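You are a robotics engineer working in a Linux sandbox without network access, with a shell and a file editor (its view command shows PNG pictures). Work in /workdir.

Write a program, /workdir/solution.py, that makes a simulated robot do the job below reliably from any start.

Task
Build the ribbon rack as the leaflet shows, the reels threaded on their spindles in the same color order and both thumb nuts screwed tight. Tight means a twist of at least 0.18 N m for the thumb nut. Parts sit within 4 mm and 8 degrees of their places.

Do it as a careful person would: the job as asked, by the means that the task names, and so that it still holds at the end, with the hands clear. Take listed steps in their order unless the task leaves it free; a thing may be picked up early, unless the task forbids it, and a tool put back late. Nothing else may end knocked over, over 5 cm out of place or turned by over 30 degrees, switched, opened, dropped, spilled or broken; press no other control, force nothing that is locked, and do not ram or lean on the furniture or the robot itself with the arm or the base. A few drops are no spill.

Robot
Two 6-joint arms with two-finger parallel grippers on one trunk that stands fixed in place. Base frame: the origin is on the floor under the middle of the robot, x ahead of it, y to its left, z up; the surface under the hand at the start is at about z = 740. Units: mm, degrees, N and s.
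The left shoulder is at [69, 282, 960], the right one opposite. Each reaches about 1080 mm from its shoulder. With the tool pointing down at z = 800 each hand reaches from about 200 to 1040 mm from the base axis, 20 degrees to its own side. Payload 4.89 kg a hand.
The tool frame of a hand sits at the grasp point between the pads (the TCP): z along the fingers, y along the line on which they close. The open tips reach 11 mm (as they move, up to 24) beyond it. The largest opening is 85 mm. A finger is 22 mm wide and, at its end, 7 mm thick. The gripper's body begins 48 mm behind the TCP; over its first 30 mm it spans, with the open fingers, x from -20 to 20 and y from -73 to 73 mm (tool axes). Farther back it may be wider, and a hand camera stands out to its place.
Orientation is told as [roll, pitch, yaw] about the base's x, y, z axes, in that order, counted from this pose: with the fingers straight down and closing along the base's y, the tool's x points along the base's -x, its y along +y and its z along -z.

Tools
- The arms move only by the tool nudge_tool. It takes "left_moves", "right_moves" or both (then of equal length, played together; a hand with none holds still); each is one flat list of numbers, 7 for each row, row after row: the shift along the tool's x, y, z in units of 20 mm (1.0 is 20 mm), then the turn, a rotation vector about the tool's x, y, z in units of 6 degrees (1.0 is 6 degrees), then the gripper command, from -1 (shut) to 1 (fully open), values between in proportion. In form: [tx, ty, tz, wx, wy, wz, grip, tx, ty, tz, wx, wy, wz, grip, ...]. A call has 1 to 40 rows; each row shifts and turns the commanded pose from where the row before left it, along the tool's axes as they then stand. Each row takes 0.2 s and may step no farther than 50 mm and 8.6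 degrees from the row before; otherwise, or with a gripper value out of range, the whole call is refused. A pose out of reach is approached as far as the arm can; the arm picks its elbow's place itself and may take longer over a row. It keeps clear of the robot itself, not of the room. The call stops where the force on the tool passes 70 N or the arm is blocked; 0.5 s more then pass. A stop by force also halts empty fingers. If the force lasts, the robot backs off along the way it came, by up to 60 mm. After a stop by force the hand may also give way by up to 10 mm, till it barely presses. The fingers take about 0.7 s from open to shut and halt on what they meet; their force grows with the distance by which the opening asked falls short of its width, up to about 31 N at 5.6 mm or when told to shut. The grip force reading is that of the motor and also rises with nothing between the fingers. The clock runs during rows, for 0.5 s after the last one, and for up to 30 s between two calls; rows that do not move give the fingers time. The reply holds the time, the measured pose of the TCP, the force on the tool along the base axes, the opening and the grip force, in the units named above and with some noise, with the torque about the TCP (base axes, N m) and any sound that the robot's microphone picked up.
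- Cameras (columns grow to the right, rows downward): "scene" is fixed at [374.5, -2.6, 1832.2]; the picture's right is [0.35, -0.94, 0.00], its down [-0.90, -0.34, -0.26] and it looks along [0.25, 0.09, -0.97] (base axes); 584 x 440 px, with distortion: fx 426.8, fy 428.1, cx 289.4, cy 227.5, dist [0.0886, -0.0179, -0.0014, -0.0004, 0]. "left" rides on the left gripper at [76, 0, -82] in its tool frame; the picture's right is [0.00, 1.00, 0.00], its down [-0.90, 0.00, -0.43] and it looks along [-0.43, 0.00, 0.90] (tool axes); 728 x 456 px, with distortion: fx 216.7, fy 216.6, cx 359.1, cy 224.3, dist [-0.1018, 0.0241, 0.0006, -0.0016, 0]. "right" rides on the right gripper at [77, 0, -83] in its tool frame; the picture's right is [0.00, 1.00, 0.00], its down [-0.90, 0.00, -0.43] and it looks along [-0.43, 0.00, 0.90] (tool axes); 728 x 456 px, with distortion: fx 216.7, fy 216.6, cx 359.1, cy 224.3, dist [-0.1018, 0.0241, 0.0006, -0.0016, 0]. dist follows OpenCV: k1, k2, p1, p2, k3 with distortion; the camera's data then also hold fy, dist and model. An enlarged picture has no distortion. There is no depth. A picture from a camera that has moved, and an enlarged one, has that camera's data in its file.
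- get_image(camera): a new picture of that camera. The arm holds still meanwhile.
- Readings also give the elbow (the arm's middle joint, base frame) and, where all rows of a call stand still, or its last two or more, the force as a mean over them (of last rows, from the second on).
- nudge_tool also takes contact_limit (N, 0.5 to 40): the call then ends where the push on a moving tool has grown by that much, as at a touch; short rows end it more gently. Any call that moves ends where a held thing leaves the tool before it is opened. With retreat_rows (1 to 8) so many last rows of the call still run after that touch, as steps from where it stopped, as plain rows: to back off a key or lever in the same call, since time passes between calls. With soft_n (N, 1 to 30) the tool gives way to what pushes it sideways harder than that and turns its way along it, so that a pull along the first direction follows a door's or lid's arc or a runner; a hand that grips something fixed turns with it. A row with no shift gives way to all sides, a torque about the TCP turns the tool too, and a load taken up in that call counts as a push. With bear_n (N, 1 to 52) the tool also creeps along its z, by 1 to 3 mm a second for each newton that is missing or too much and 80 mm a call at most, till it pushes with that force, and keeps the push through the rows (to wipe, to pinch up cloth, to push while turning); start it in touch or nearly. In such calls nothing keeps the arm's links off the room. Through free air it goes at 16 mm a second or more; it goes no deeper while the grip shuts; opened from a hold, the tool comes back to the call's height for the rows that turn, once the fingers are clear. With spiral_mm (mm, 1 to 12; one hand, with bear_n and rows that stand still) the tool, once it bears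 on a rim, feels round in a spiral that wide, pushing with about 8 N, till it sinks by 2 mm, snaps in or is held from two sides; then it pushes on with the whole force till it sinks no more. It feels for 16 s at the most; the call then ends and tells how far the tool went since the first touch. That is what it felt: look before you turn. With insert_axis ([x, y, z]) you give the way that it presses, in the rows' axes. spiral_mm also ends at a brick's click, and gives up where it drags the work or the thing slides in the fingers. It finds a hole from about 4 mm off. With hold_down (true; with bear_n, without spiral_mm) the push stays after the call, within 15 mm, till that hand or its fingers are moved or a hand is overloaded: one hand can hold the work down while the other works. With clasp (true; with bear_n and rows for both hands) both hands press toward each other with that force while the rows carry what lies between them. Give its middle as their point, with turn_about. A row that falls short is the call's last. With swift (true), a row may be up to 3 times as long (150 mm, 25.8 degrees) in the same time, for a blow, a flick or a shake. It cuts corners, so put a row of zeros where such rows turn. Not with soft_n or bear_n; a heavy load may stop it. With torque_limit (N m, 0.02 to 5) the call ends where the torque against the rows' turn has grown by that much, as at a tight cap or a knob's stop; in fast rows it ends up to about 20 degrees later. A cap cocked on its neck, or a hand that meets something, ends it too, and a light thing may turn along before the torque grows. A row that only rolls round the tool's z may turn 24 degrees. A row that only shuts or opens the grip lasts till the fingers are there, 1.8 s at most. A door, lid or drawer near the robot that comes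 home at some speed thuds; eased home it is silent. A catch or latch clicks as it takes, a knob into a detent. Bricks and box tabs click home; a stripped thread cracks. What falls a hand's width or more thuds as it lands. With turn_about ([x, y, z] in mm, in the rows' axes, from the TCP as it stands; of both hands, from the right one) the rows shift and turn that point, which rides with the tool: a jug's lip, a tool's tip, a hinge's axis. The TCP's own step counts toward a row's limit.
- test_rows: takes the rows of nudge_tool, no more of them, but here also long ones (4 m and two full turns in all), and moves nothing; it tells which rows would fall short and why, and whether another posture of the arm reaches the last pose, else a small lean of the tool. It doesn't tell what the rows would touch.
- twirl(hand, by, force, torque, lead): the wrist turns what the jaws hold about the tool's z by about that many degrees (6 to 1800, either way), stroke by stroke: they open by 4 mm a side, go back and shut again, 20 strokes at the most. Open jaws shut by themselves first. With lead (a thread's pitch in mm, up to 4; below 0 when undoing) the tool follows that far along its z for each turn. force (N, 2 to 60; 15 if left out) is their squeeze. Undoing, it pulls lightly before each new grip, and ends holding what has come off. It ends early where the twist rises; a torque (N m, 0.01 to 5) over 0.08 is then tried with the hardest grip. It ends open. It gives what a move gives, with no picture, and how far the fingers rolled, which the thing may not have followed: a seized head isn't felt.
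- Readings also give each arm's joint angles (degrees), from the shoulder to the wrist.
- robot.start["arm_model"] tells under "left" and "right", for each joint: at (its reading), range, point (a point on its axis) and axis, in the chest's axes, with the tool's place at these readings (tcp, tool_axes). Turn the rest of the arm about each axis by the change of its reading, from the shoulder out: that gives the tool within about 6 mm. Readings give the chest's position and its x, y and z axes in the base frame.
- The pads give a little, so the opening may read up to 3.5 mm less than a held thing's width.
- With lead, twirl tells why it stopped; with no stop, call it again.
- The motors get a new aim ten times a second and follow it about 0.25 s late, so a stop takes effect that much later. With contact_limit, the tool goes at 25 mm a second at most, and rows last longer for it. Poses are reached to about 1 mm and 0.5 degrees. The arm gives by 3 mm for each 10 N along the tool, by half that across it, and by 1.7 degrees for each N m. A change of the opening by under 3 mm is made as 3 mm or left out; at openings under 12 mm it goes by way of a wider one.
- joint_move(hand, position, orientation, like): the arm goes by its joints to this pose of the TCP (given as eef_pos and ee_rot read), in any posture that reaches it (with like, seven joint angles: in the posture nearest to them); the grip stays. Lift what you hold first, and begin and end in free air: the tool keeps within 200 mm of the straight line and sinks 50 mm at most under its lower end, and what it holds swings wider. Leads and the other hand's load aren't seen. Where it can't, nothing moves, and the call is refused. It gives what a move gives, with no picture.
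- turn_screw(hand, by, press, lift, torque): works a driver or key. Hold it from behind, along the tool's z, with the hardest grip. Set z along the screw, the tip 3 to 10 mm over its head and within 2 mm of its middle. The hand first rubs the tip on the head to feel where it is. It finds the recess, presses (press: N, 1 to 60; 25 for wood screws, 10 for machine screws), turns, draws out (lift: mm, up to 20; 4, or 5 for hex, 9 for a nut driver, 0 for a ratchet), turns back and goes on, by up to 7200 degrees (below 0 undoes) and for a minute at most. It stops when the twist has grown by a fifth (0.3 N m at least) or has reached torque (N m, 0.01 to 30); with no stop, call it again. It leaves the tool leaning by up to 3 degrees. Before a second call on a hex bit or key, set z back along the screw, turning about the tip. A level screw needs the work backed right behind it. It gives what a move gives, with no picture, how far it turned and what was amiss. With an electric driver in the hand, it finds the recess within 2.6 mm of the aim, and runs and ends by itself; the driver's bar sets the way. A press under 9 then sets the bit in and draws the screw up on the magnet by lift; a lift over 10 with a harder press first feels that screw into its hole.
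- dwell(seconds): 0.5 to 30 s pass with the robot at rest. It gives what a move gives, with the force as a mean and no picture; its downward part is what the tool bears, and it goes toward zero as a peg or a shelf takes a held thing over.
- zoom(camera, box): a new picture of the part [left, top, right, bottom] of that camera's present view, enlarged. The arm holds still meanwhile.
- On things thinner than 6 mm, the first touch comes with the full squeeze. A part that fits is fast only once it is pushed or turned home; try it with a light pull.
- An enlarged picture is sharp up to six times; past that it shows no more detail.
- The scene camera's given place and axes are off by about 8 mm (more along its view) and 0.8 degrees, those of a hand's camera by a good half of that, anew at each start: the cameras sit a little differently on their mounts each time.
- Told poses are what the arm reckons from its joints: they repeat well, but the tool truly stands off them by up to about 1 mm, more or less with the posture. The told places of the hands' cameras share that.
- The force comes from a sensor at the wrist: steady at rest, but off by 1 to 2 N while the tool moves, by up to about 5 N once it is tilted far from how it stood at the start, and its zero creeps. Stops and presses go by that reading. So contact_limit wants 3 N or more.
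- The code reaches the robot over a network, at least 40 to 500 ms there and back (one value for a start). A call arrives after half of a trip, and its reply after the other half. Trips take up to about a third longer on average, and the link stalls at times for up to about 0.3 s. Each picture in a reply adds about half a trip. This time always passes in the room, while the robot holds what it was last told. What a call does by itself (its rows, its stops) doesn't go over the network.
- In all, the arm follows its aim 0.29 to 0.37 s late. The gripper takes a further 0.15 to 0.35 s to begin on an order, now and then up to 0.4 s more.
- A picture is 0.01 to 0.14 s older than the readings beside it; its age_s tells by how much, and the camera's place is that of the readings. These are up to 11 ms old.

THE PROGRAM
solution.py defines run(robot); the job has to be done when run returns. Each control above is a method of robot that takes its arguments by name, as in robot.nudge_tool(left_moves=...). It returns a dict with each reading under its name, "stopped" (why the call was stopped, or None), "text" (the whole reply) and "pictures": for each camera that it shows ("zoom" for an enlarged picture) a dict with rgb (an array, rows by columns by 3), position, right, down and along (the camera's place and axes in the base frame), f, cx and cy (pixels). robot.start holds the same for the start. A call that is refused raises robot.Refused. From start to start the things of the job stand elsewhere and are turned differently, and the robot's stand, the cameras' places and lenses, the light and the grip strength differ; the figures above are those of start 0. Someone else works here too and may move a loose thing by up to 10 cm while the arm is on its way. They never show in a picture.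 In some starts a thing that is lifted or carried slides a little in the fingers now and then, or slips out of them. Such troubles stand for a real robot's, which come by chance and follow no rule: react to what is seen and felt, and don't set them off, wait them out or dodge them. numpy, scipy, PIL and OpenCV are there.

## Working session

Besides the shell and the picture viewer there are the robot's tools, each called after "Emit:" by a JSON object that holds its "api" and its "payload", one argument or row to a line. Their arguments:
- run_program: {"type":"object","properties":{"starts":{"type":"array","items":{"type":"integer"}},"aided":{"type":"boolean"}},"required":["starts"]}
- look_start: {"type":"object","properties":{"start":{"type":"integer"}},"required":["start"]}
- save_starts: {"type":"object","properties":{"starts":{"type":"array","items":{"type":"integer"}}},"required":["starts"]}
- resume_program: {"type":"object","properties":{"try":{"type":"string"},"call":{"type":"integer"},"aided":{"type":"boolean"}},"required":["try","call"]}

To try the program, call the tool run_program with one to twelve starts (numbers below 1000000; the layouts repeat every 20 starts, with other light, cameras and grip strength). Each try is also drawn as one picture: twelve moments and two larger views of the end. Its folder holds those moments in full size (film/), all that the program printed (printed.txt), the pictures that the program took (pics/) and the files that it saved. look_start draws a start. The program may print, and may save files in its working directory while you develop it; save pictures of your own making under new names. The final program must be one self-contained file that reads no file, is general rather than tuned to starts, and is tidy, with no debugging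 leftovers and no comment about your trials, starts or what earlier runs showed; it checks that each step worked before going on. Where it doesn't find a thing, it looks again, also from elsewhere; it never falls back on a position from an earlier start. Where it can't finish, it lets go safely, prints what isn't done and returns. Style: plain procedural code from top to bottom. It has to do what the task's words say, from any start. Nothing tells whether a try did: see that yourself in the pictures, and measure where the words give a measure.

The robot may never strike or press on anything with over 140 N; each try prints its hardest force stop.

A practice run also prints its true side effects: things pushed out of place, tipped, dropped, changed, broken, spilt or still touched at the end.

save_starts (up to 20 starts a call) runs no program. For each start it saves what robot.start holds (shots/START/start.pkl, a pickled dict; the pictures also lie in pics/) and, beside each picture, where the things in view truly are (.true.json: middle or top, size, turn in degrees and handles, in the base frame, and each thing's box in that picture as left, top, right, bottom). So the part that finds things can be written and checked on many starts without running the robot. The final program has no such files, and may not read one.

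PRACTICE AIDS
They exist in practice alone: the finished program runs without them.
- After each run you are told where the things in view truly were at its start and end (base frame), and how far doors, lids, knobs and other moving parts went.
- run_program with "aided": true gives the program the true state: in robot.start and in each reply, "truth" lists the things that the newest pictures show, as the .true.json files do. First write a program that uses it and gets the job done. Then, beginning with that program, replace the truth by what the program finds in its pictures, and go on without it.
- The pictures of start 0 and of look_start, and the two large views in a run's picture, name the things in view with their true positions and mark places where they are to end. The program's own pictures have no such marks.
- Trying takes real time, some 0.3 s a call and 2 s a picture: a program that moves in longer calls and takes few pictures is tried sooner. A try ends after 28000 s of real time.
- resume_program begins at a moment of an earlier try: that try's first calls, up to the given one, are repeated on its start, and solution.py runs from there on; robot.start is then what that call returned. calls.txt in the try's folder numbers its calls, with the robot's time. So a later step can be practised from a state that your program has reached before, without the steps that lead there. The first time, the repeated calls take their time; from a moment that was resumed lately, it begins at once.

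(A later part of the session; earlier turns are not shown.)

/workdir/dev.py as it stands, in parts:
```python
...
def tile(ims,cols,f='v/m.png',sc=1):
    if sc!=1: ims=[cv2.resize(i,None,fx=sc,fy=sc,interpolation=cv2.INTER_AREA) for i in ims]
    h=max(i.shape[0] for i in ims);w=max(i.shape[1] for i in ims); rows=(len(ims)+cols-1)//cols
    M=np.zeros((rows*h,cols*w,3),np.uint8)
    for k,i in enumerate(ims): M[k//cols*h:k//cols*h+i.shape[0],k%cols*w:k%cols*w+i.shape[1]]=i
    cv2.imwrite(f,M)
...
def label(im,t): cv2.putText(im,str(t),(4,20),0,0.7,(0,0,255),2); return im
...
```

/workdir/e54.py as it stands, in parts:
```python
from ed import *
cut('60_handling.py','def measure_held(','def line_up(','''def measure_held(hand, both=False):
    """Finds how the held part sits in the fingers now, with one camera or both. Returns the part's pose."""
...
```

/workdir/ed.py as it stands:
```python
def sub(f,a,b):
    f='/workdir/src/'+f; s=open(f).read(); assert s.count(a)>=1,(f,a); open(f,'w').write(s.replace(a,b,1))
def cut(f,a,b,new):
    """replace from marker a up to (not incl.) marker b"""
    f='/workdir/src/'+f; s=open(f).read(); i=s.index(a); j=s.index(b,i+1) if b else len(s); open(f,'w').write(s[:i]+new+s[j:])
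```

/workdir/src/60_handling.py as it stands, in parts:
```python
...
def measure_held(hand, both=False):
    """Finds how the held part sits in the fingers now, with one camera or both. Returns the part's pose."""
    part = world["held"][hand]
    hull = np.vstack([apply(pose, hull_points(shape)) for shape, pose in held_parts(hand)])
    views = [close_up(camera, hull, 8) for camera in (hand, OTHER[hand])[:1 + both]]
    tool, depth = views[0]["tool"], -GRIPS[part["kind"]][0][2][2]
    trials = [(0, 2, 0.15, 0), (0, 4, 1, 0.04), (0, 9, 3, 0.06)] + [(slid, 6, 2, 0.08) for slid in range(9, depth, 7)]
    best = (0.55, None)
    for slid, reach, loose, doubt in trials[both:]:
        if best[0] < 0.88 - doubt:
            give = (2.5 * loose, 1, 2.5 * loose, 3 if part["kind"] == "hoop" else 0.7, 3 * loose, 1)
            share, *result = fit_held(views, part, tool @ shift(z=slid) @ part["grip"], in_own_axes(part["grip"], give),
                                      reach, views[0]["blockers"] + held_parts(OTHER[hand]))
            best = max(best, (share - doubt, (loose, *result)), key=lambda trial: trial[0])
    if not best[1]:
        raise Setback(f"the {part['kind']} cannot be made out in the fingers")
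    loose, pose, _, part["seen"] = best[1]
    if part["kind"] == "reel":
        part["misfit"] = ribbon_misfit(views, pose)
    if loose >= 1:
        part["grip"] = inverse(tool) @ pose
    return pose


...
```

```bash
cd /workdir; python3 - <<'EOF'
from ed import sub
sub('60_handling.py','''    trials = [(0, 2, 0.15, 0), (0, 4, 1, 0.04), (0, 9, 3, 0.06)] + [(slid, 6, 2, 0.08) for slid in range(9, depth, 7)]
''','''    trials = [(0, 2, 0.15, 0), (0, 4, 1, 0.04), (0, 9, 3, 0.06)]
    trials += [(slid, 6, 2, 0.08) for slid in (*range(9, depth, 7), -9)]
''')
EOF
cp -r src src_final1; cat src/[0-8]*.py src/90_run.py > solution.py; python3 -m py_compile solution.py; wc -l solution.py; awk 'length>120' solution.py; grep -n "open(\|pickle\|truth\|imread\|imwrite\|start [0-9]" solution.py; python3 - <<'EOF'
import ast,re
s=open('/workdir/solution.py').read(); t=ast.parse(s)
names=[n.name for n in t.body if isinstance(n,(ast.FunctionDef,ast.ClassDef))]+[x.id for n in t.body if isinstance(n,ast.Assign) for tg in n.targets for x in ast.walk(tg) if isinstance(x,ast.Name)]
print([n for n in names if len(re.findall(r'\b'+n+r'\b',s))<2], [n for n in set(names) if names.count(n)>1])
for f in t.body:
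    if isinstance(f,ast.FunctionDef):
        loc={x.id for x in ast.walk(f) if isinstance(x,ast.Name) and isinstance(x.ctx,ast.Store)}|{a.arg for a in f.args.args}
        used={x.id for x in ast.walk(f) if isinstance(x,ast.Name) and isinstance(x.ctx,ast.Load)}
        if loc&set(names) or loc-used-{'_'}: print(f.name,loc&set(names),loc-used-{'_'})
EOF
md5sum solution.py
```

```text
1872 solution.py
['run'] []
4aa58ca7a265ab3d3a353682c74849eb  solution.py
```

Emit:
{"api": "run_program", "payload": {
  "starts": [400,401,402,403,404,405,406,407,408,409],
  "aided": false
}}

```text
start 400: the program ran to its end; ended at 1332 s after 537 calls; force stops 0; side effects: none; picture: runs/049_start400/film.png
truly, at the start (base frame, mm): rack base middle [735.0, 50.0, 759.0], turned -90.0 degrees; slotted side middle [775.0, 205.0, 793.0], turned -90.0 degrees; keeper strip middle [732.0, 344.0, 756.0], turned 84.0 degrees; slotted side middle [775.0, 265.0, 793.0], turned -90.0 degrees; keeper strip middle [628.0, 466.0, 752.0], turned -15.0 degrees; spindle middle [765.0, 386.0, 765.0], turned 90.0 degrees; ribbon reel middle [770.0, -230.0, 759.0], turned 25.0 degrees; ribbon reel middle [600.0, -130.0, 759.0], turned -90.0 degrees; ribbon reel middle [544.0, -47.0, 759.0], turned 87.0 degrees; ribbon reel middle [817.0, -106.0, 759.0], turned 94.0 degrees; spindle middle [765.0, 436.0, 765.0], turned 90.0 degrees; ribbon reel middle [634.0, -246.0, 759.0], turned 149.0 degrees; ribbon reel middle [787.0, -325.0, 759.0], turned -48.0 degrees; ribbon reel middle [700.0, -130.0, 759.0], turned -90.0 degrees; ribbon reel middle [621.0, -355.0, 759.0], turned 159.0 degrees; guide hoop middle [585.0, 235.0, 774.0], turned -90.0 degrees
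truly, at the end (base frame, mm): rack base middle [734.0, 50.0, 759.0], turned -90.0 degrees; slotted side middle [748.0, -19.0, 797.0], turned -90.0 degrees; keeper strip middle [747.0, -18.0, 825.0], turned 91.0 degrees; slotted side middle [748.0, 119.0, 797.0], turned -89.0 degrees; keeper strip middle [749.0, 120.0, 825.0], turned -89.0 degrees; spindle middle [783.0, 53.0, 805.0], turned 180.0 degrees; ribbon reel middle [712.0, 99.0, 803.0], turned 0.0 degrees; ribbon reel middle [712.0, 77.0, 803.0], turned -180.0 degrees; ribbon reel middle [712.0, 27.0, 803.0], turned 180.0 degrees; ribbon reel middle [711.0, 5.0, 803.0], turned 180.0 degrees; spindle middle [712.0, 52.0, 805.0], turned 180.0 degrees; ribbon reel middle [783.0, 100.0, 803.0], turned 0.0 degrees; ribbon reel middle [784.0, 78.0, 803.0], turned 180.0 degrees; ribbon reel middle [783.0, 28.0, 803.0], turned 0.0 degrees; ribbon reel middle [783.0, 6.0, 803.0], turned 180.0 degrees; guide hoop middle [662.0, 50.0, 778.0], turned -90.0 degrees
The ribbon rack is built.

start 401: the program ran to its end; ended at 1419 s after 527 calls; force stops 0; side effects: none; picture: runs/049_start401/film.png
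truly, at the start (base frame, mm): rack base middle [676.0, -46.0, 759.0], turned -91.0 degrees; slotted side middle [719.0, 108.0, 793.0], turned -91.0 degrees; keeper strip middle [492.0, 168.0, 756.0], turned 165.0 degrees; slotted side middle [720.0, 168.0, 793.0], turned -91.0 degrees; keeper strip middle [671.0, 229.0, 756.0], turned -66.0 degrees; spindle middle [712.0, 289.0, 765.0], turned 89.0 degrees; ribbon reel middle [736.0, -317.0, 759.0], turned -91.0 degrees; ribbon reel middle [485.0, -176.0, 759.0], turned 111.0 degrees; ribbon reel middle [511.0, -403.0, 759.0], turned 57.0 degrees; ribbon reel middle [738.0, -227.0, 759.0], turned -91.0 degrees; spindle middle [713.0, 339.0, 765.0], turned 89.0 degrees; ribbon reel middle [512.0, -309.0, 759.0], turned -173.0 degrees; ribbon reel middle [785.0, -407.0, 759.0], turned 123.0 degrees; ribbon reel middle [625.0, -197.0, 759.0], turned 108.0 degrees; ribbon reel middle [608.0, -323.0, 759.0], turned -35.0 degrees; guide hoop middle [530.0, 142.0, 774.0], turned -91.0 degrees
truly, at the end (base frame, mm): rack base middle [676.0, -46.0, 759.0], turned -91.0 degrees; slotted side middle [688.0, -115.0, 797.0], turned -91.0 degrees; keeper strip middle [691.0, 23.0, 825.0], turned -90.0 degrees; slotted side middle [691.0, 23.0, 797.0], turned -91.0 degrees; keeper strip middle [688.0, -115.0, 825.0], turned -90.0 degrees; spindle middle [726.0, -47.0, 805.0], turned 179.0 degrees; ribbon reel middle [655.0, 1.0, 803.0], turned 179.0 degrees; ribbon reel middle [654.0, -21.0, 803.0], turned -1.0 degrees; ribbon reel middle [654.0, -71.0, 803.0], turned 179.0 degrees; ribbon reel middle [653.0, -93.0, 803.0], turned -1.0 degrees; spindle middle [654.0, -46.0, 805.0], turned -1.0 degrees; ribbon reel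 middle [727.0, 0.0, 803.0], turned -1.0 degrees; ribbon reel middle [726.0, -22.0, 803.0], turned -1.0 degrees; ribbon reel middle [726.0, -72.0, 803.0], turned 179.0 degrees; ribbon reel middle [725.0, -94.0, 803.0], turned -1.0 degrees; guide hoop middle [604.0, -45.0, 778.0], turned -91.0 degrees
The ribbon rack is built.

start 402: the program ran to its end; ended at 1473 s after 582 calls; force stops 0; side effects: none; picture: runs/049_start402/film.png
truly, at the start (base frame, mm): rack base middle [735.0, -50.0, 759.0], turned -90.0 degrees; slotted side middle [775.0, 105.0, 793.0], turned -90.0 degrees; keeper strip middle [637.0, 147.0, 756.0], turned 2.0 degrees; slotted side middle [775.0, 165.0, 793.0], turned -90.0 degrees; keeper strip middle [628.0, 351.0, 756.0], turned -153.0 degrees; spindle middle [765.0, 286.0, 765.0], turned 90.0 degrees; ribbon reel middle [864.0, -315.0, 759.0], turned -178.0 degrees; ribbon reel middle [586.0, -187.0, 759.0], turned -32.0 degrees; ribbon reel middle [628.0, -286.0, 759.0], turned 51.0 degrees; ribbon reel middle [800.0, -230.0, 759.0], turned -90.0 degrees; spindle middle [765.0, 336.0, 765.0], turned 90.0 degrees; ribbon reel middle [571.0, -395.0, 759.0], turned 42.0 degrees; ribbon reel middle [781.0, -377.0, 759.0], turned -47.0 degrees; ribbon reel middle [715.0, -204.0, 759.0], turned -80.0 degrees; ribbon reel middle [735.0, -492.0, 757.0], turned 12.0 degrees; guide hoop middle [585.0, 135.0, 774.0], turned -90.0 degrees
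truly, at the end (base frame, mm): rack base middle [735.0, -50.0, 759.0], turned -90.0 degrees; slotted side middle [748.0, -119.0, 797.0], turned -90.0 degrees; keeper strip middle [749.0, -119.0, 825.0], turned -89.0 degrees; slotted side middle [749.0, 19.0, 797.0], turned -90.0 degrees; keeper strip middle [749.0, 19.0, 825.0], turned -90.0 degrees; spindle middle [784.0, -50.0, 805.0], turned 180.0 degrees; ribbon reel middle [712.0, -3.0, 803.0], turned 180.0 degrees; ribbon reel middle [713.0, -25.0, 803.0], turned 180.0 degrees; ribbon reel middle [712.0, -76.0, 803.0], turned -180.0 degrees; ribbon reel middle [712.0, -98.0, 803.0], turned 0.0 degrees; spindle middle [712.0, -50.0, 805.0], turned 180.0 degrees; ribbon reel middle [785.0, -3.0, 803.0], turned 0.0 degrees; ribbon reel middle [785.0, -25.0, 803.0], turned 180.0 degrees; ribbon reel middle [784.0, -76.0, 803.0], turned 0.0 degrees; ribbon reel middle [784.0, -98.0, 803.0], turned 0.0 degrees; guide hoop middle [662.0, -50.0, 778.0], turned -90.0 degrees
The ribbon rack is built.

start 403: the program ran to its end; ended at 1488 s after 569 calls; force stops 0; side effects: none; picture: runs/049_start403/film.png
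truly, at the start (base frame, mm): rack base middle [785.0, -100.0, 759.0], turned -90.0 degrees; slotted side middle [825.0, 55.0, 793.0], turned -90.0 degrees; keeper strip middle [563.0, 238.0, 748.0], turned 8.0 degrees; slotted side middle [825.0, 115.0, 793.0], turned -90.0 degrees; keeper strip middle [720.0, 94.0, 756.0], turned -154.0 degrees; spindle middle [815.0, 236.0, 765.0], turned 90.0 degrees; ribbon reel middle [973.0, -362.0, 751.0], turned -146.0 degrees; ribbon reel middle [616.0, -70.0, 759.0], turned -24.0 degrees; ribbon reel middle [749.0, -371.0, 759.0], turned 31.0 degrees; ribbon reel middle [871.0, -251.0, 759.0], turned 104.0 degrees; spindle middle [815.0, 286.0, 765.0], turned 90.0 degrees; ribbon reel middle [574.0, -407.0, 757.0], turned -71.0 degrees; ribbon reel middle [670.0, -523.0, 759.0], turned 122.0 degrees; ribbon reel middle [746.0, -244.0, 759.0], turned 12.0 degrees; ribbon reel middle [799.0, -539.0, 757.0], turned 101.0 degrees; guide hoop middle [635.0, 85.0, 774.0], turned -90.0 degrees
truly, at the end (base frame, mm): rack base middle [785.0, -100.0, 759.0], turned -90.0 degrees; slotted side middle [798.0, -169.0, 797.0], turned -90.0 degrees; keeper strip middle [798.0, -31.0, 825.0], turned -89.0 degrees; slotted side middle [799.0, -31.0, 797.0], turned -90.0 degrees; keeper strip middle [799.0, -170.0, 825.0], turned 90.0 degrees; spindle middle [834.0, -100.0, 805.0], turned -180.0 degrees; ribbon reel middle [763.0, -53.0, 803.0], turned -180.0 degrees; ribbon reel middle [763.0, -75.0, 803.0], turned 180.0 degrees; ribbon reel middle [763.0, -125.0, 803.0], turned 180.0 degrees; ribbon reel middle [763.0, -147.0, 803.0], turned -180.0 degrees; spindle middle [763.0, -100.0, 805.0], turned 180.0 degrees; ribbon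 reel middle [834.0, -53.0, 803.0], turned -180.0 degrees; ribbon reel middle [834.0, -75.0, 803.0], turned 0.0 degrees; ribbon reel middle [834.0, -125.0, 803.0], turned -180.0 degrees; ribbon reel middle [835.0, -147.0, 803.0], turned -180.0 degrees; guide hoop middle [712.0, -100.0, 778.0], turned -90.0 degrees
The ribbon rack is built.

start 404: the program ran to its end; ended at 1399 s after 547 calls; force stops 0; side effects: none; picture: runs/049_start404/film.png
truly, at the start (base frame, mm): rack base middle [585.0, -100.0, 759.0], turned -90.0 degrees; slotted side middle [625.0, 55.0, 793.0], turned -90.0 degrees; keeper strip middle [419.0, 290.0, 756.0], turned -13.0 degrees; slotted side middle [625.0, 115.0, 793.0], turned -90.0 degrees; keeper strip middle [492.0, 201.0, 756.0], turned 171.0 degrees; spindle middle [615.0, 236.0, 765.0], turned 90.0 degrees; ribbon reel middle [728.0, -371.0, 757.0], turned 143.0 degrees; ribbon reel middle [428.0, -143.0, 759.0], turned 110.0 degrees; ribbon reel middle [421.0, -455.0, 759.0], turned 160.0 degrees; ribbon reel middle [640.0, -310.0, 759.0], turned 1.0 degrees; spindle middle [615.0, 286.0, 765.0], turned 90.0 degrees; ribbon reel middle [551.0, -509.0, 759.0], turned -179.0 degrees; ribbon reel middle [660.0, -523.0, 759.0], turned -8.0 degrees; ribbon reel middle [550.0, -280.0, 759.0], turned -90.0 degrees; ribbon reel middle [556.0, -412.0, 759.0], turned -141.0 degrees; guide hoop middle [435.0, 85.0, 774.0], turned -90.0 degrees
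truly, at the end (base frame, mm): rack base middle [586.0, -100.0, 759.0], turned -90.0 degrees; slotted side middle [600.0, -169.0, 797.0], turned -90.0 degrees; keeper strip middle [600.0, -169.0, 825.0], turned -89.0 degrees; slotted side middle [599.0, -31.0, 797.0], turned -90.0 degrees; keeper strip middle [599.0, -32.0, 825.0], turned -90.0 degrees; spindle middle [635.0, -99.0, 805.0], turned -180.0 degrees; ribbon reel middle [564.0, -53.0, 803.0], turned 0.0 degrees; ribbon reel middle [564.0, -75.0, 803.0], turned 0.0 degrees; ribbon reel middle [565.0, -125.0, 803.0], turned 0.0 degrees; ribbon reel middle [564.0, -147.0, 803.0], turned 0.0 degrees; spindle middle [564.0, -100.0, 805.0], turned -180.0 degrees; ribbon reel middle [636.0, -52.0, 803.0], turned -180.0 degrees; ribbon reel middle [635.0, -74.0, 803.0], turned 0.0 degrees; ribbon reel middle [635.0, -124.0, 803.0], turned 0.0 degrees; ribbon reel middle [635.0, -146.0, 803.0], turned 0.0 degrees; guide hoop middle [513.0, -100.0, 778.0], turned -90.0 degrees
The ribbon rack is built.

start 405: the program ran to its end; ended at 1258 s after 468 calls; force stops 0; side effects: none; picture: runs/049_start405/film.png
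truly, at the start (base frame, mm): rack base middle [735.0, -50.0, 759.0], turned -90.0 degrees; slotted side middle [775.0, 105.0, 793.0], turned -90.0 degrees; keeper strip middle [536.0, 90.0, 756.0], turned -11.0 degrees; slotted side middle [775.0, 165.0, 793.0], turned -90.0 degrees; keeper strip middle [560.0, 310.0, 752.0], turned -76.0 degrees; spindle middle [765.0, 286.0, 765.0], turned 90.0 degrees; ribbon reel middle [795.0, -333.0, 759.0], turned -105.0 degrees; ribbon reel middle [626.0, -194.0, 759.0], turned -100.0 degrees; ribbon reel middle [596.0, -435.0, 759.0], turned -69.0 degrees; ribbon reel middle [810.0, -198.0, 759.0], turned -103.0 degrees; spindle middle [765.0, 336.0, 765.0], turned 90.0 degrees; ribbon reel middle [542.0, -199.0, 759.0], turned 79.0 degrees; ribbon reel middle [798.0, -460.0, 759.0], turned -138.0 degrees; ribbon reel middle [723.0, -190.0, 759.0], turned -93.0 degrees; ribbon reel middle [714.0, -313.0, 759.0], turned -173.0 degrees; guide hoop middle [585.0, 135.0, 774.0], turned -90.0 degrees
truly, at the end (base frame, mm): rack base middle [735.0, -48.0, 759.0], turned -91.0 degrees; slotted side middle [747.0, -117.0, 797.0], turned -91.0 degrees; keeper strip middle [536.0, 90.0, 756.0], turned -11.0 degrees; slotted side middle [750.0, 21.0, 797.0], turned -91.0 degrees; keeper strip middle [560.0, 310.0, 752.0], turned -76.0 degrees; spindle middle [650.0, 139.0, 796.0], turned 77.0 degrees; ribbon reel middle [795.0, -333.0, 759.0], turned -105.0 degrees; ribbon reel middle [626.0, -194.0, 759.0], turned -100.0 degrees; ribbon reel middle [596.0, -435.0, 759.0], turned -69.0 degrees; ribbon reel middle [810.0, -198.0, 759.0], turned -103.0 degrees; spindle middle [765.0, 336.0, 765.0], turned 90.0 degrees;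 ribbon reel middle [691.0, 125.0, 777.0], turned -129.0 degrees; ribbon reel middle [671.0, 132.0, 784.0], turned 96.0 degrees; ribbon reel middle [628.0, 146.0, 806.0], turned -89.0 degrees; ribbon reel middle [605.0, 154.0, 818.0], turned -157.0 degrees; guide hoop middle [583.0, 135.0, 775.0], turned -90.0 degrees
Stopped, as the spindle does not go home. Not done: the back spindle, the front spindle, the right keeper strip, the left keeper strip, the right thumb nut, the left thumb nut, the guide hoop.

start 406: the program ran to its end; ended at 1430 s after 520 calls; force stops 0; side effects: none; picture: runs/049_start406/film.png
truly, at the start (base frame, mm): rack base middle [635.0, 0.0, 759.0], turned -90.0 degrees; slotted side middle [675.0, 155.0, 793.0], turned -90.0 degrees; keeper strip middle [669.0, 429.0, 756.0], turned -80.0 degrees; slotted side middle [675.0, 215.0, 793.0], turned -90.0 degrees; keeper strip middle [438.0, 238.0, 756.0], turned -167.0 degrees; spindle middle [665.0, 336.0, 765.0], turned 90.0 degrees; ribbon reel middle [752.0, -279.0, 759.0], turned 60.0 degrees; ribbon reel middle [425.0, -112.0, 757.0], turned 55.0 degrees; ribbon reel middle [519.0, -380.0, 759.0], turned 159.0 degrees; ribbon reel middle [732.0, -195.0, 759.0], turned -90.0 degrees; spindle middle [665.0, 386.0, 765.0], turned 90.0 degrees; ribbon reel middle [607.0, -350.0, 759.0], turned -71.0 degrees; ribbon reel middle [485.0, -202.0, 759.0], turned 72.0 degrees; ribbon reel middle [583.0, -158.0, 759.0], turned 14.0 degrees; ribbon reel middle [605.0, -258.0, 759.0], turned -75.0 degrees; guide hoop middle [485.0, 185.0, 774.0], turned -90.0 degrees
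truly, at the end (base frame, mm): rack base middle [634.0, 0.0, 759.0], turned -89.0 degrees; slotted side middle [648.0, -69.0, 797.0], turned -89.0 degrees; keeper strip middle [646.0, 70.0, 825.0], turned -88.0 degrees; slotted side middle [647.0, 69.0, 797.0], turned -89.0 degrees; keeper strip middle [648.0, -70.0, 825.0], turned -89.0 degrees; spindle middle [683.0, 0.0, 805.0], turned -179.0 degrees; ribbon reel middle [610.0, 45.0, 803.0], turned 1.0 degrees; ribbon reel middle [611.0, 23.0, 803.0], turned 1.0 degrees; ribbon reel middle [612.0, -27.0, 803.0], turned -179.0 degrees; ribbon reel middle [612.0, -50.0, 803.0], turned 1.0 degrees; spindle middle [611.0, -2.0, 805.0], turned -179.0 degrees; ribbon reel middle [682.0, 48.0, 803.0], turned -179.0 degrees; ribbon reel middle [682.0, 25.0, 803.0], turned 1.0 degrees; ribbon reel middle [683.0, -25.0, 803.0], turned 1.0 degrees; ribbon reel middle [684.0, -47.0, 803.0], turned 1.0 degrees; guide hoop middle [562.0, 0.0, 778.0], turned -89.0 degrees
The ribbon rack is built.

start 407: the program ran to its end; ended at 1423 s after 530 calls; force stops 0; side effects: none; picture: runs/049_start407/film.png
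truly, at the start (base frame, mm): rack base middle [735.0, -50.0, 759.0], turned -90.0 degrees; slotted side middle [775.0, 105.0, 793.0], turned -90.0 degrees; keeper strip middle [567.0, 347.0, 756.0], turned 161.0 degrees; slotted side middle [775.0, 165.0, 793.0], turned -90.0 degrees; keeper strip middle [647.0, 228.0, 756.0], turned 170.0 degrees; spindle middle [765.0, 286.0, 765.0], turned 90.0 degrees; ribbon reel middle [844.0, -325.0, 759.0], turned -82.0 degrees; ribbon reel middle [565.0, -235.0, 759.0], turned 122.0 degrees; ribbon reel middle [654.0, -381.0, 759.0], turned -90.0 degrees; ribbon reel middle [800.0, -230.0, 759.0], turned -90.0 degrees; spindle middle [765.0, 336.0, 765.0], turned 90.0 degrees; ribbon reel middle [565.0, -372.0, 759.0], turned -137.0 degrees; ribbon reel middle [787.0, -440.0, 759.0], turned -24.0 degrees; ribbon reel middle [700.0, -230.0, 759.0], turned -90.0 degrees; ribbon reel middle [730.0, -334.0, 759.0], turned -95.0 degrees; guide hoop middle [585.0, 135.0, 774.0], turned -90.0 degrees
truly, at the end (base frame, mm): rack base middle [735.0, -50.0, 759.0], turned -90.0 degrees; slotted side middle [748.0, -119.0, 797.0], turned -90.0 degrees; keeper strip middle [747.0, 19.0, 825.0], turned 91.0 degrees; slotted side middle [748.0, 19.0, 797.0], turned -90.0 degrees; keeper strip middle [748.0, -119.0, 825.0], turned 90.0 degrees; spindle middle [784.0, -50.0, 805.0], turned 180.0 degrees; ribbon reel middle [711.0, -1.0, 803.0], turned 180.0 degrees; ribbon reel middle [712.0, -23.0, 803.0], turned 0.0 degrees; ribbon reel middle [712.0, -73.0, 803.0], turned 0.0 degrees; ribbon reel middle [712.0, -95.0, 803.0], turned 0.0 degrees; spindle middle [711.0, -48.0, 805.0], turned -180.0 degrees; ribbon reel middle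 [785.0, -3.0, 803.0], turned 180.0 degrees; ribbon reel middle [785.0, -25.0, 803.0], turned 180.0 degrees; ribbon reel middle [785.0, -75.0, 803.0], turned 0.0 degrees; ribbon reel middle [784.0, -97.0, 803.0], turned 0.0 degrees; guide hoop middle [663.0, -50.0, 778.0], turned -90.0 degrees
The ribbon rack is built.

start 408: the program ran to its end; ended at 1447 s after 540 calls; force stops 0; side effects: none; picture: runs/049_start408/film.png
truly, at the start (base frame, mm): rack base middle [735.0, 0.0, 759.0], turned -90.0 degrees; slotted side middle [775.0, 155.0, 793.0], turned -90.0 degrees; keeper strip middle [533.0, 249.0, 752.0], turned -160.0 degrees; slotted side middle [775.0, 215.0, 793.0], turned -90.0 degrees; keeper strip middle [566.0, 422.0, 752.0], turned -44.0 degrees; spindle middle [765.0, 336.0, 765.0], turned 90.0 degrees; ribbon reel middle [808.0, -265.0, 759.0], turned -63.0 degrees; ribbon reel middle [542.0, -230.0, 759.0], turned 123.0 degrees; ribbon reel middle [632.0, -406.0, 759.0], turned 15.0 degrees; ribbon reel middle [800.0, -180.0, 759.0], turned -90.0 degrees; spindle middle [765.0, 386.0, 765.0], turned 90.0 degrees; ribbon reel middle [567.0, -39.0, 759.0], turned -148.0 degrees; ribbon reel middle [807.0, -438.0, 757.0], turned -150.0 degrees; ribbon reel middle [700.0, -180.0, 759.0], turned -90.0 degrees; ribbon reel middle [688.0, -260.0, 759.0], turned 2.0 degrees; guide hoop middle [585.0, 185.0, 774.0], turned -90.0 degrees
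truly, at the end (base frame, mm): rack base middle [735.0, 0.0, 759.0], turned -90.0 degrees; slotted side middle [748.0, -69.0, 797.0], turned -90.0 degrees; keeper strip middle [748.0, 69.0, 825.0], turned -90.0 degrees; slotted side middle [748.0, 69.0, 797.0], turned -90.0 degrees; keeper strip middle [748.0, -69.0, 825.0], turned -90.0 degrees; spindle middle [784.0, -1.0, 805.0], turned 180.0 degrees; ribbon reel middle [712.0, 48.0, 803.0], turned -180.0 degrees; ribbon reel middle [712.0, 26.0, 803.0], turned 0.0 degrees; ribbon reel middle [713.0, -24.0, 803.0], turned -180.0 degrees; ribbon reel middle [713.0, -46.0, 803.0], turned 0.0 degrees; spindle middle [712.0, 1.0, 805.0], turned -180.0 degrees; ribbon reel middle [784.0, 46.0, 803.0], turned 0.0 degrees; ribbon reel middle [784.0, 24.0, 803.0], turned 0.0 degrees; ribbon reel middle [784.0, -26.0, 803.0], turned 0.0 degrees; ribbon reel middle [784.0, -48.0, 803.0], turned -180.0 degrees; guide hoop middle [663.0, 0.0, 778.0], turned -90.0 degrees
The ribbon rack is built.

start 409: the program ran to its end; ended at 1487 s after 548 calls; force stops 0; side effects: none; picture: runs/049_start409/film.png
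truly, at the start (base frame, mm): rack base middle [635.0, 50.0, 759.0], turned -90.0 degrees; slotted side middle [675.0, 205.0, 793.0], turned -90.0 degrees; keeper strip middle [465.0, 423.0, 756.0], turned -18.0 degrees; slotted side middle [675.0, 265.0, 793.0], turned -90.0 degrees; keeper strip middle [530.0, 395.0, 756.0], turned 0.0 degrees; spindle middle [665.0, 386.0, 765.0], turned 90.0 degrees; ribbon reel middle [725.0, -222.0, 759.0], turned 127.0 degrees; ribbon reel middle [457.0, -105.0, 759.0], turned 47.0 degrees; ribbon reel middle [617.0, -310.0, 759.0], turned -94.0 degrees; ribbon reel middle [700.0, -130.0, 759.0], turned -90.0 degrees; spindle middle [665.0, 436.0, 765.0], turned 90.0 degrees; ribbon reel middle [489.0, -323.0, 759.0], turned 122.0 degrees; ribbon reel middle [746.0, -372.0, 759.0], turned 169.0 degrees; ribbon reel middle [475.0, 43.0, 759.0], turned -112.0 degrees; ribbon reel middle [443.0, -204.0, 759.0], turned -87.0 degrees; guide hoop middle [485.0, 235.0, 774.0], turned -90.0 degrees
truly, at the end (base frame, mm): rack base middle [635.0, 50.0, 759.0], turned -90.0 degrees; slotted side middle [648.0, -19.0, 797.0], turned -90.0 degrees; keeper strip middle [648.0, -19.0, 825.0], turned -90.0 degrees; slotted side middle [649.0, 119.0, 797.0], turned -90.0 degrees; keeper strip middle [648.0, 119.0, 825.0], turned -90.0 degrees; spindle middle [685.0, 48.0, 805.0], turned 179.0 degrees; ribbon reel middle [613.0, 96.0, 803.0], turned -1.0 degrees; ribbon reel middle [613.0, 74.0, 803.0], turned -1.0 degrees; ribbon reel middle [612.0, 24.0, 803.0], turned -1.0 degrees; ribbon reel middle [612.0, 2.0, 803.0], turned -1.0 degrees; spindle middle [613.0, 49.0, 805.0], turned 179.0 degrees; ribbon reel middle [686.0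, 95.0, 803.0], turned -1.0 degrees; ribbon reel middle [685.0, 73.0, 803.0], turned -1.0 degrees; ribbon reel middle [685.0, 23.0, 803.0], turned -1.0 degrees; ribbon reel middle [684.0, 1.0, 803.0], turned -1.0 degrees; guide hoop middle [562.0, 49.0, 778.0], turned -90.0 degrees
The ribbon rack is built.
```

View /workdir/runs/049_start405/film.png

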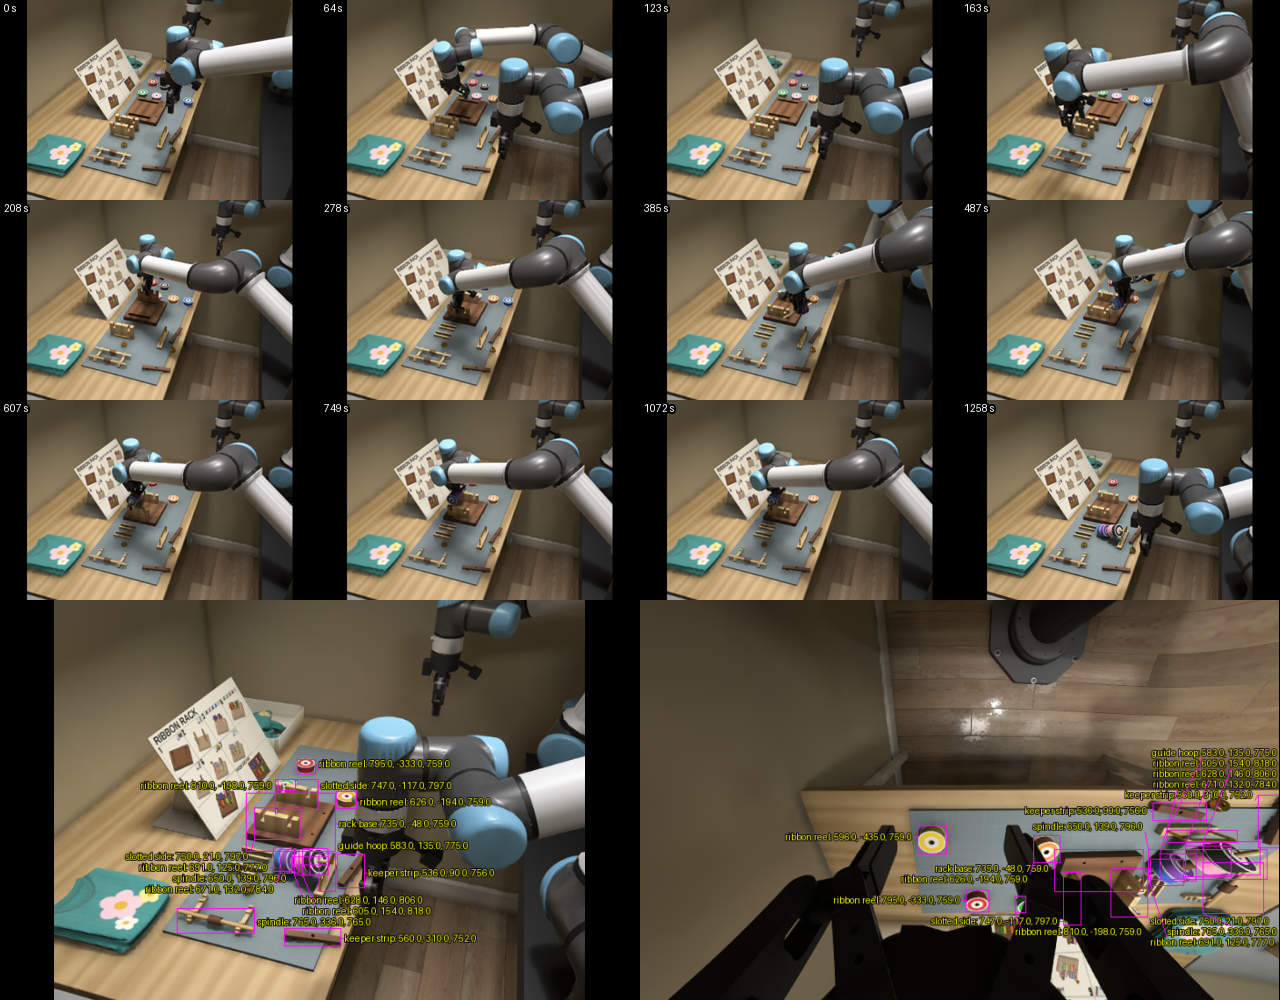

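```bash
cd /workdir; sed -n 200,262p runs/049_start405/calls.txt | cut -c1-200; ls runs/049_start405; ls runs/049_start405/pics | grep png | sed -n 60,100p | tr '\n' ' '
```

```text
200 486.7 s nudge_tool
201 486.8 s zoom
202 487.0 s zoom
203 489.6 s nudge_tool
204 489.7 s zoom
205 491.6 s nudge_tool
206 494.2 s nudge_tool
207 496.6 s nudge_tool
208 498.8 s nudge_tool
209 500.4 s nudge_tool
210 503.6 s nudge_tool
211 503.8 s zoom
212 504.0 s zoom
213 507.9 s nudge_tool
214 511.4 s nudge_tool
215 514.4 s nudge_tool
216 514.5 s zoom
217 517.4 s nudge_tool
218 519.0 s nudge_tool
219 519.1 s zoom
220 521.7 s nudge_tool
221 521.8 s zoom
222 524.4 s nudge_tool
223 524.6 s zoom
224 527.2 s nudge_tool
225 527.3 s zoom
226 531.7 s nudge_tool
227 538.5 s nudge_tool
228 540.5 s nudge_tool
229 542.1 s nudge_tool
230 542.3 s zoom
231 545.1 s nudge_tool
232 545.2 s zoom
233 547.9 s nudge_tool
234 548.0 s zoom
235 550.6 s nudge_tool
236 550.8 s zoom
237 555.3 s nudge_tool
238 572.7 s nudge_tool
239 574.7 s nudge_tool
240 575.6 s nudge_tool
241 577.2 s nudge_tool
242 580.2 s nudge_tool
243 580.4 s zoom
244 583.5 s nudge_tool
245 585.0 s nudge_tool
246 585.2 s zoom
247 589.8 s nudge_tool
248 607.2 s nudge_tool
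249 609.2 s nudge_tool
250 610.8 s nudge_tool
251 611.0 s zoom
252 613.6 s nudge_tool
253 613.7 s zoom
254 616.3 s nudge_tool
255 616.5 s zoom
256 619.0 s nudge_tool
257 619.2 s zoom
258 622.6 s nudge_tool
259 640.0 s nudge_tool
260 641.6 s nudge_tool
261 642.6 s nudge_tool
262 644.2 s nudge_tool
calls.txt
film
film.png
pics
printed.txt
solution.py
180_zoom.png 187_zoom.png 188_zoom.png 193_zoom.png 195_zoom.png 197_zoom.png 206_zoom.png 207_zoom.png 209_zoom.png 215_zoom.png 216_zoom.png 220_zoom.png 222_zoom.png 224_zoom.png 233_zoom.png 234_zoom.png 236_zoom.png 243_zoom.png 244_zoom.png 249_zoom.png 252_zoom.png 254_zoom.png 256_zoom.png 258_zoom.png 264_zoom.png 266_zoom.png 268_zoom.png 270_zoom.png 278_zoom.png 281_zoom.png 287_zoom.png 289_zoom.png 291_zoom.png 293_zoom.png 301_zoom.png 304_zoom.png 306_zoom.png 312_zoom.png 314_zoom.png 316_zoom.png 326_zoom.png 
```

```bash
cd /workdir; python3 - <<'EOF'
from dev import *
d='runs/049_start405/pics/'
fs=[224,243,244,249,252,258,264,270,278]
tile([label(cv2.imread(f'{d}{n}_zoom.png'),n) for n in fs],3,sc=0.72)
EOF
cp solution.py final1.py
```

```text
(no output)
```

View /workdir/v/m.png

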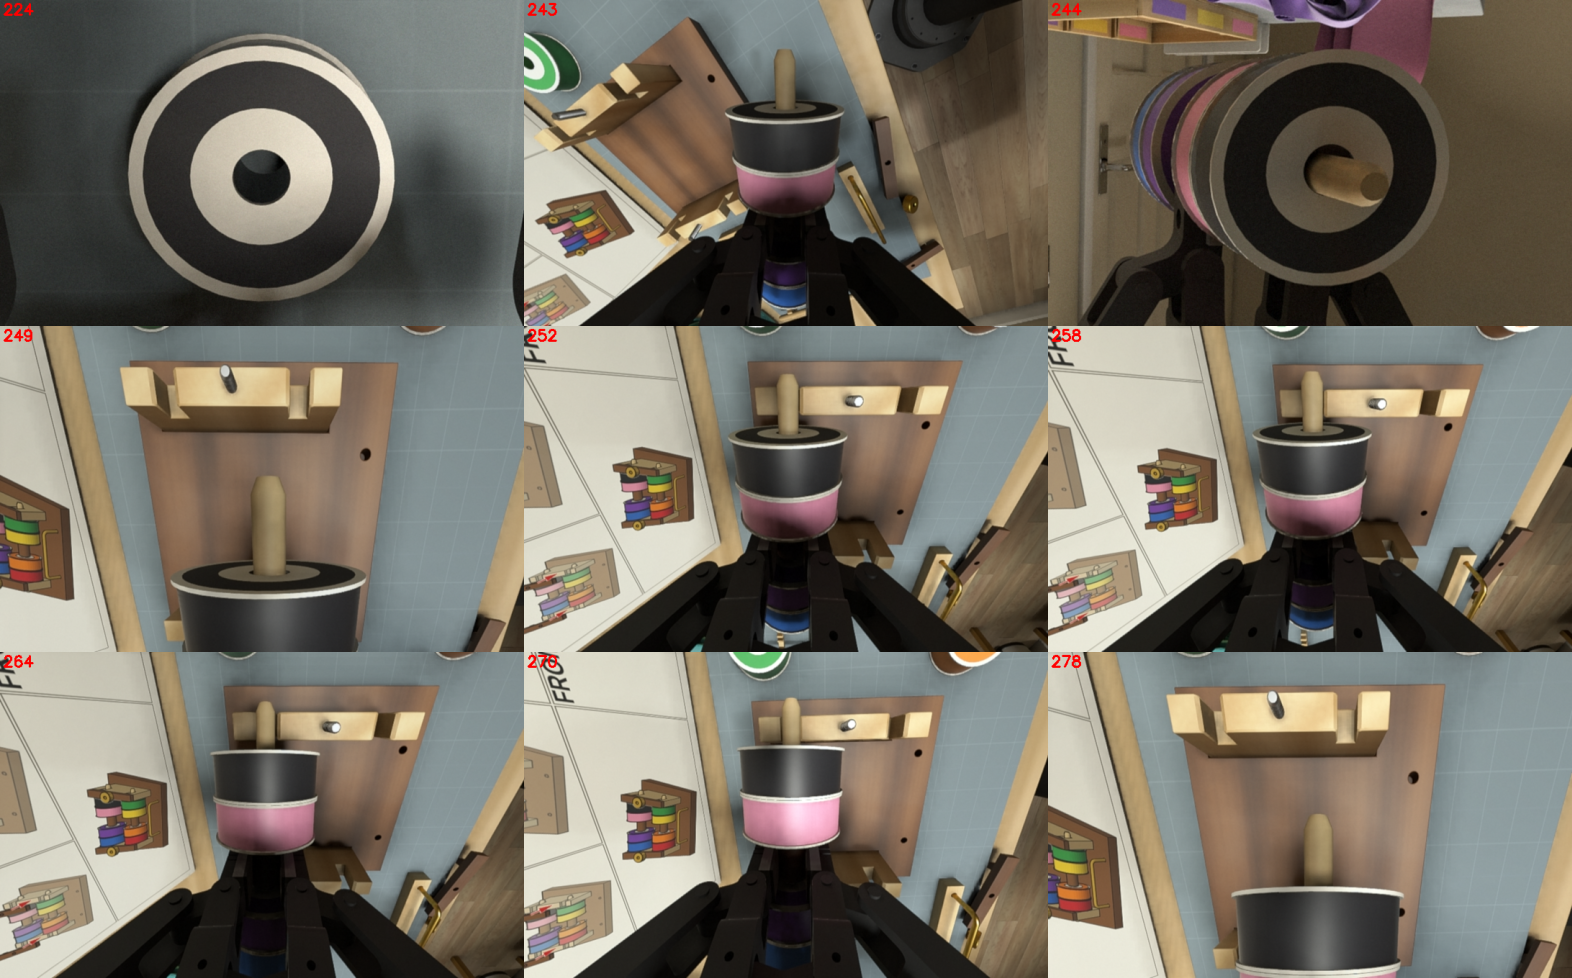

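```bash
cd /workdir; md5sum solution.py final1.py; wc -l src/*.py; cat runs/049_start405/printed.txt | head -50; sed -n 195,260p runs/049_start405/calls.txt | cut -c1-260
```

```text
4aa58ca7a265ab3d3a353682c74849eb  solution.py
4aa58ca7a265ab3d3a353682c74849eb  final1.py
    10 src/00_head.py
    59 src/10_geometry.py
   124 src/20_shapes.py
    73 src/25_design.py
   196 src/30_vision.py
    71 src/35_search.py
   233 src/40_motion.py
   457 src/50_survey.py
   247 src/60_handling.py
   338 src/70_steps.py
    64 src/90_run.py
   133 src/dbg.py
    12 src/x_gather.py
    47 src/x_lib.py
  2064 total
Stopped, as the spindle does not go home. Not done: the back spindle, the front spindle, the right keeper strip, the left keeper strip, the right thumb nut, the left thumb nut, the guide hoop.
195 475.7 s nudge_tool
196 477.8 s nudge_tool
197 479.8 s nudge_tool
198 479.9 s test_rows
199 485.1 s nudge_tool
200 486.7 s nudge_tool
201 486.8 s zoom
202 487.0 s zoom
203 489.6 s nudge_tool
204 489.7 s zoom
205 491.6 s nudge_tool
206 494.2 s nudge_tool
207 496.6 s nudge_tool
208 498.8 s nudge_tool
209 500.4 s nudge_tool
210 503.6 s nudge_tool
211 503.8 s zoom
212 504.0 s zoom
213 507.9 s nudge_tool
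214 511.4 s nudge_tool
215 514.4 s nudge_tool
216 514.5 s zoom
217 517.4 s nudge_tool
218 519.0 s nudge_tool
219 519.1 s zoom
220 521.7 s nudge_tool
221 521.8 s zoom
222 524.4 s nudge_tool
223 524.6 s zoom
224 527.2 s nudge_tool
225 527.3 s zoom
226 531.7 s nudge_tool
227 538.5 s nudge_tool
228 540.5 s nudge_tool
229 542.1 s nudge_tool
230 542.3 s zoom
231 545.1 s nudge_tool
232 545.2 s zoom
233 547.9 s nudge_tool
234 548.0 s zoom
235 550.6 s nudge_tool
236 550.8 s zoom
237 555.3 s nudge_tool
238 572.7 s nudge_tool
239 574.7 s nudge_tool
240 575.6 s nudge_tool
241 577.2 s nudge_tool
242 580.2 s nudge_tool
243 580.4 s zoom
244 583.5 s nudge_tool
245 585.0 s nudge_tool
246 585.2 s zoom
247 589.8 s nudge_tool
248 607.2 s nudge_tool
249 609.2 s nudge_tool
250 610.8 s nudge_tool
251 611.0 s zoom
252 613.6 s nudge_tool
253 613.7 s zoom
254 616.3 s nudge_tool
255 616.5 s zoom
256 619.0 s nudge_tool
257 619.2 s zoom
258 622.6 s nudge_tool
259 640.0 s nudge_tool
260 641.6 s nudge_tool
```

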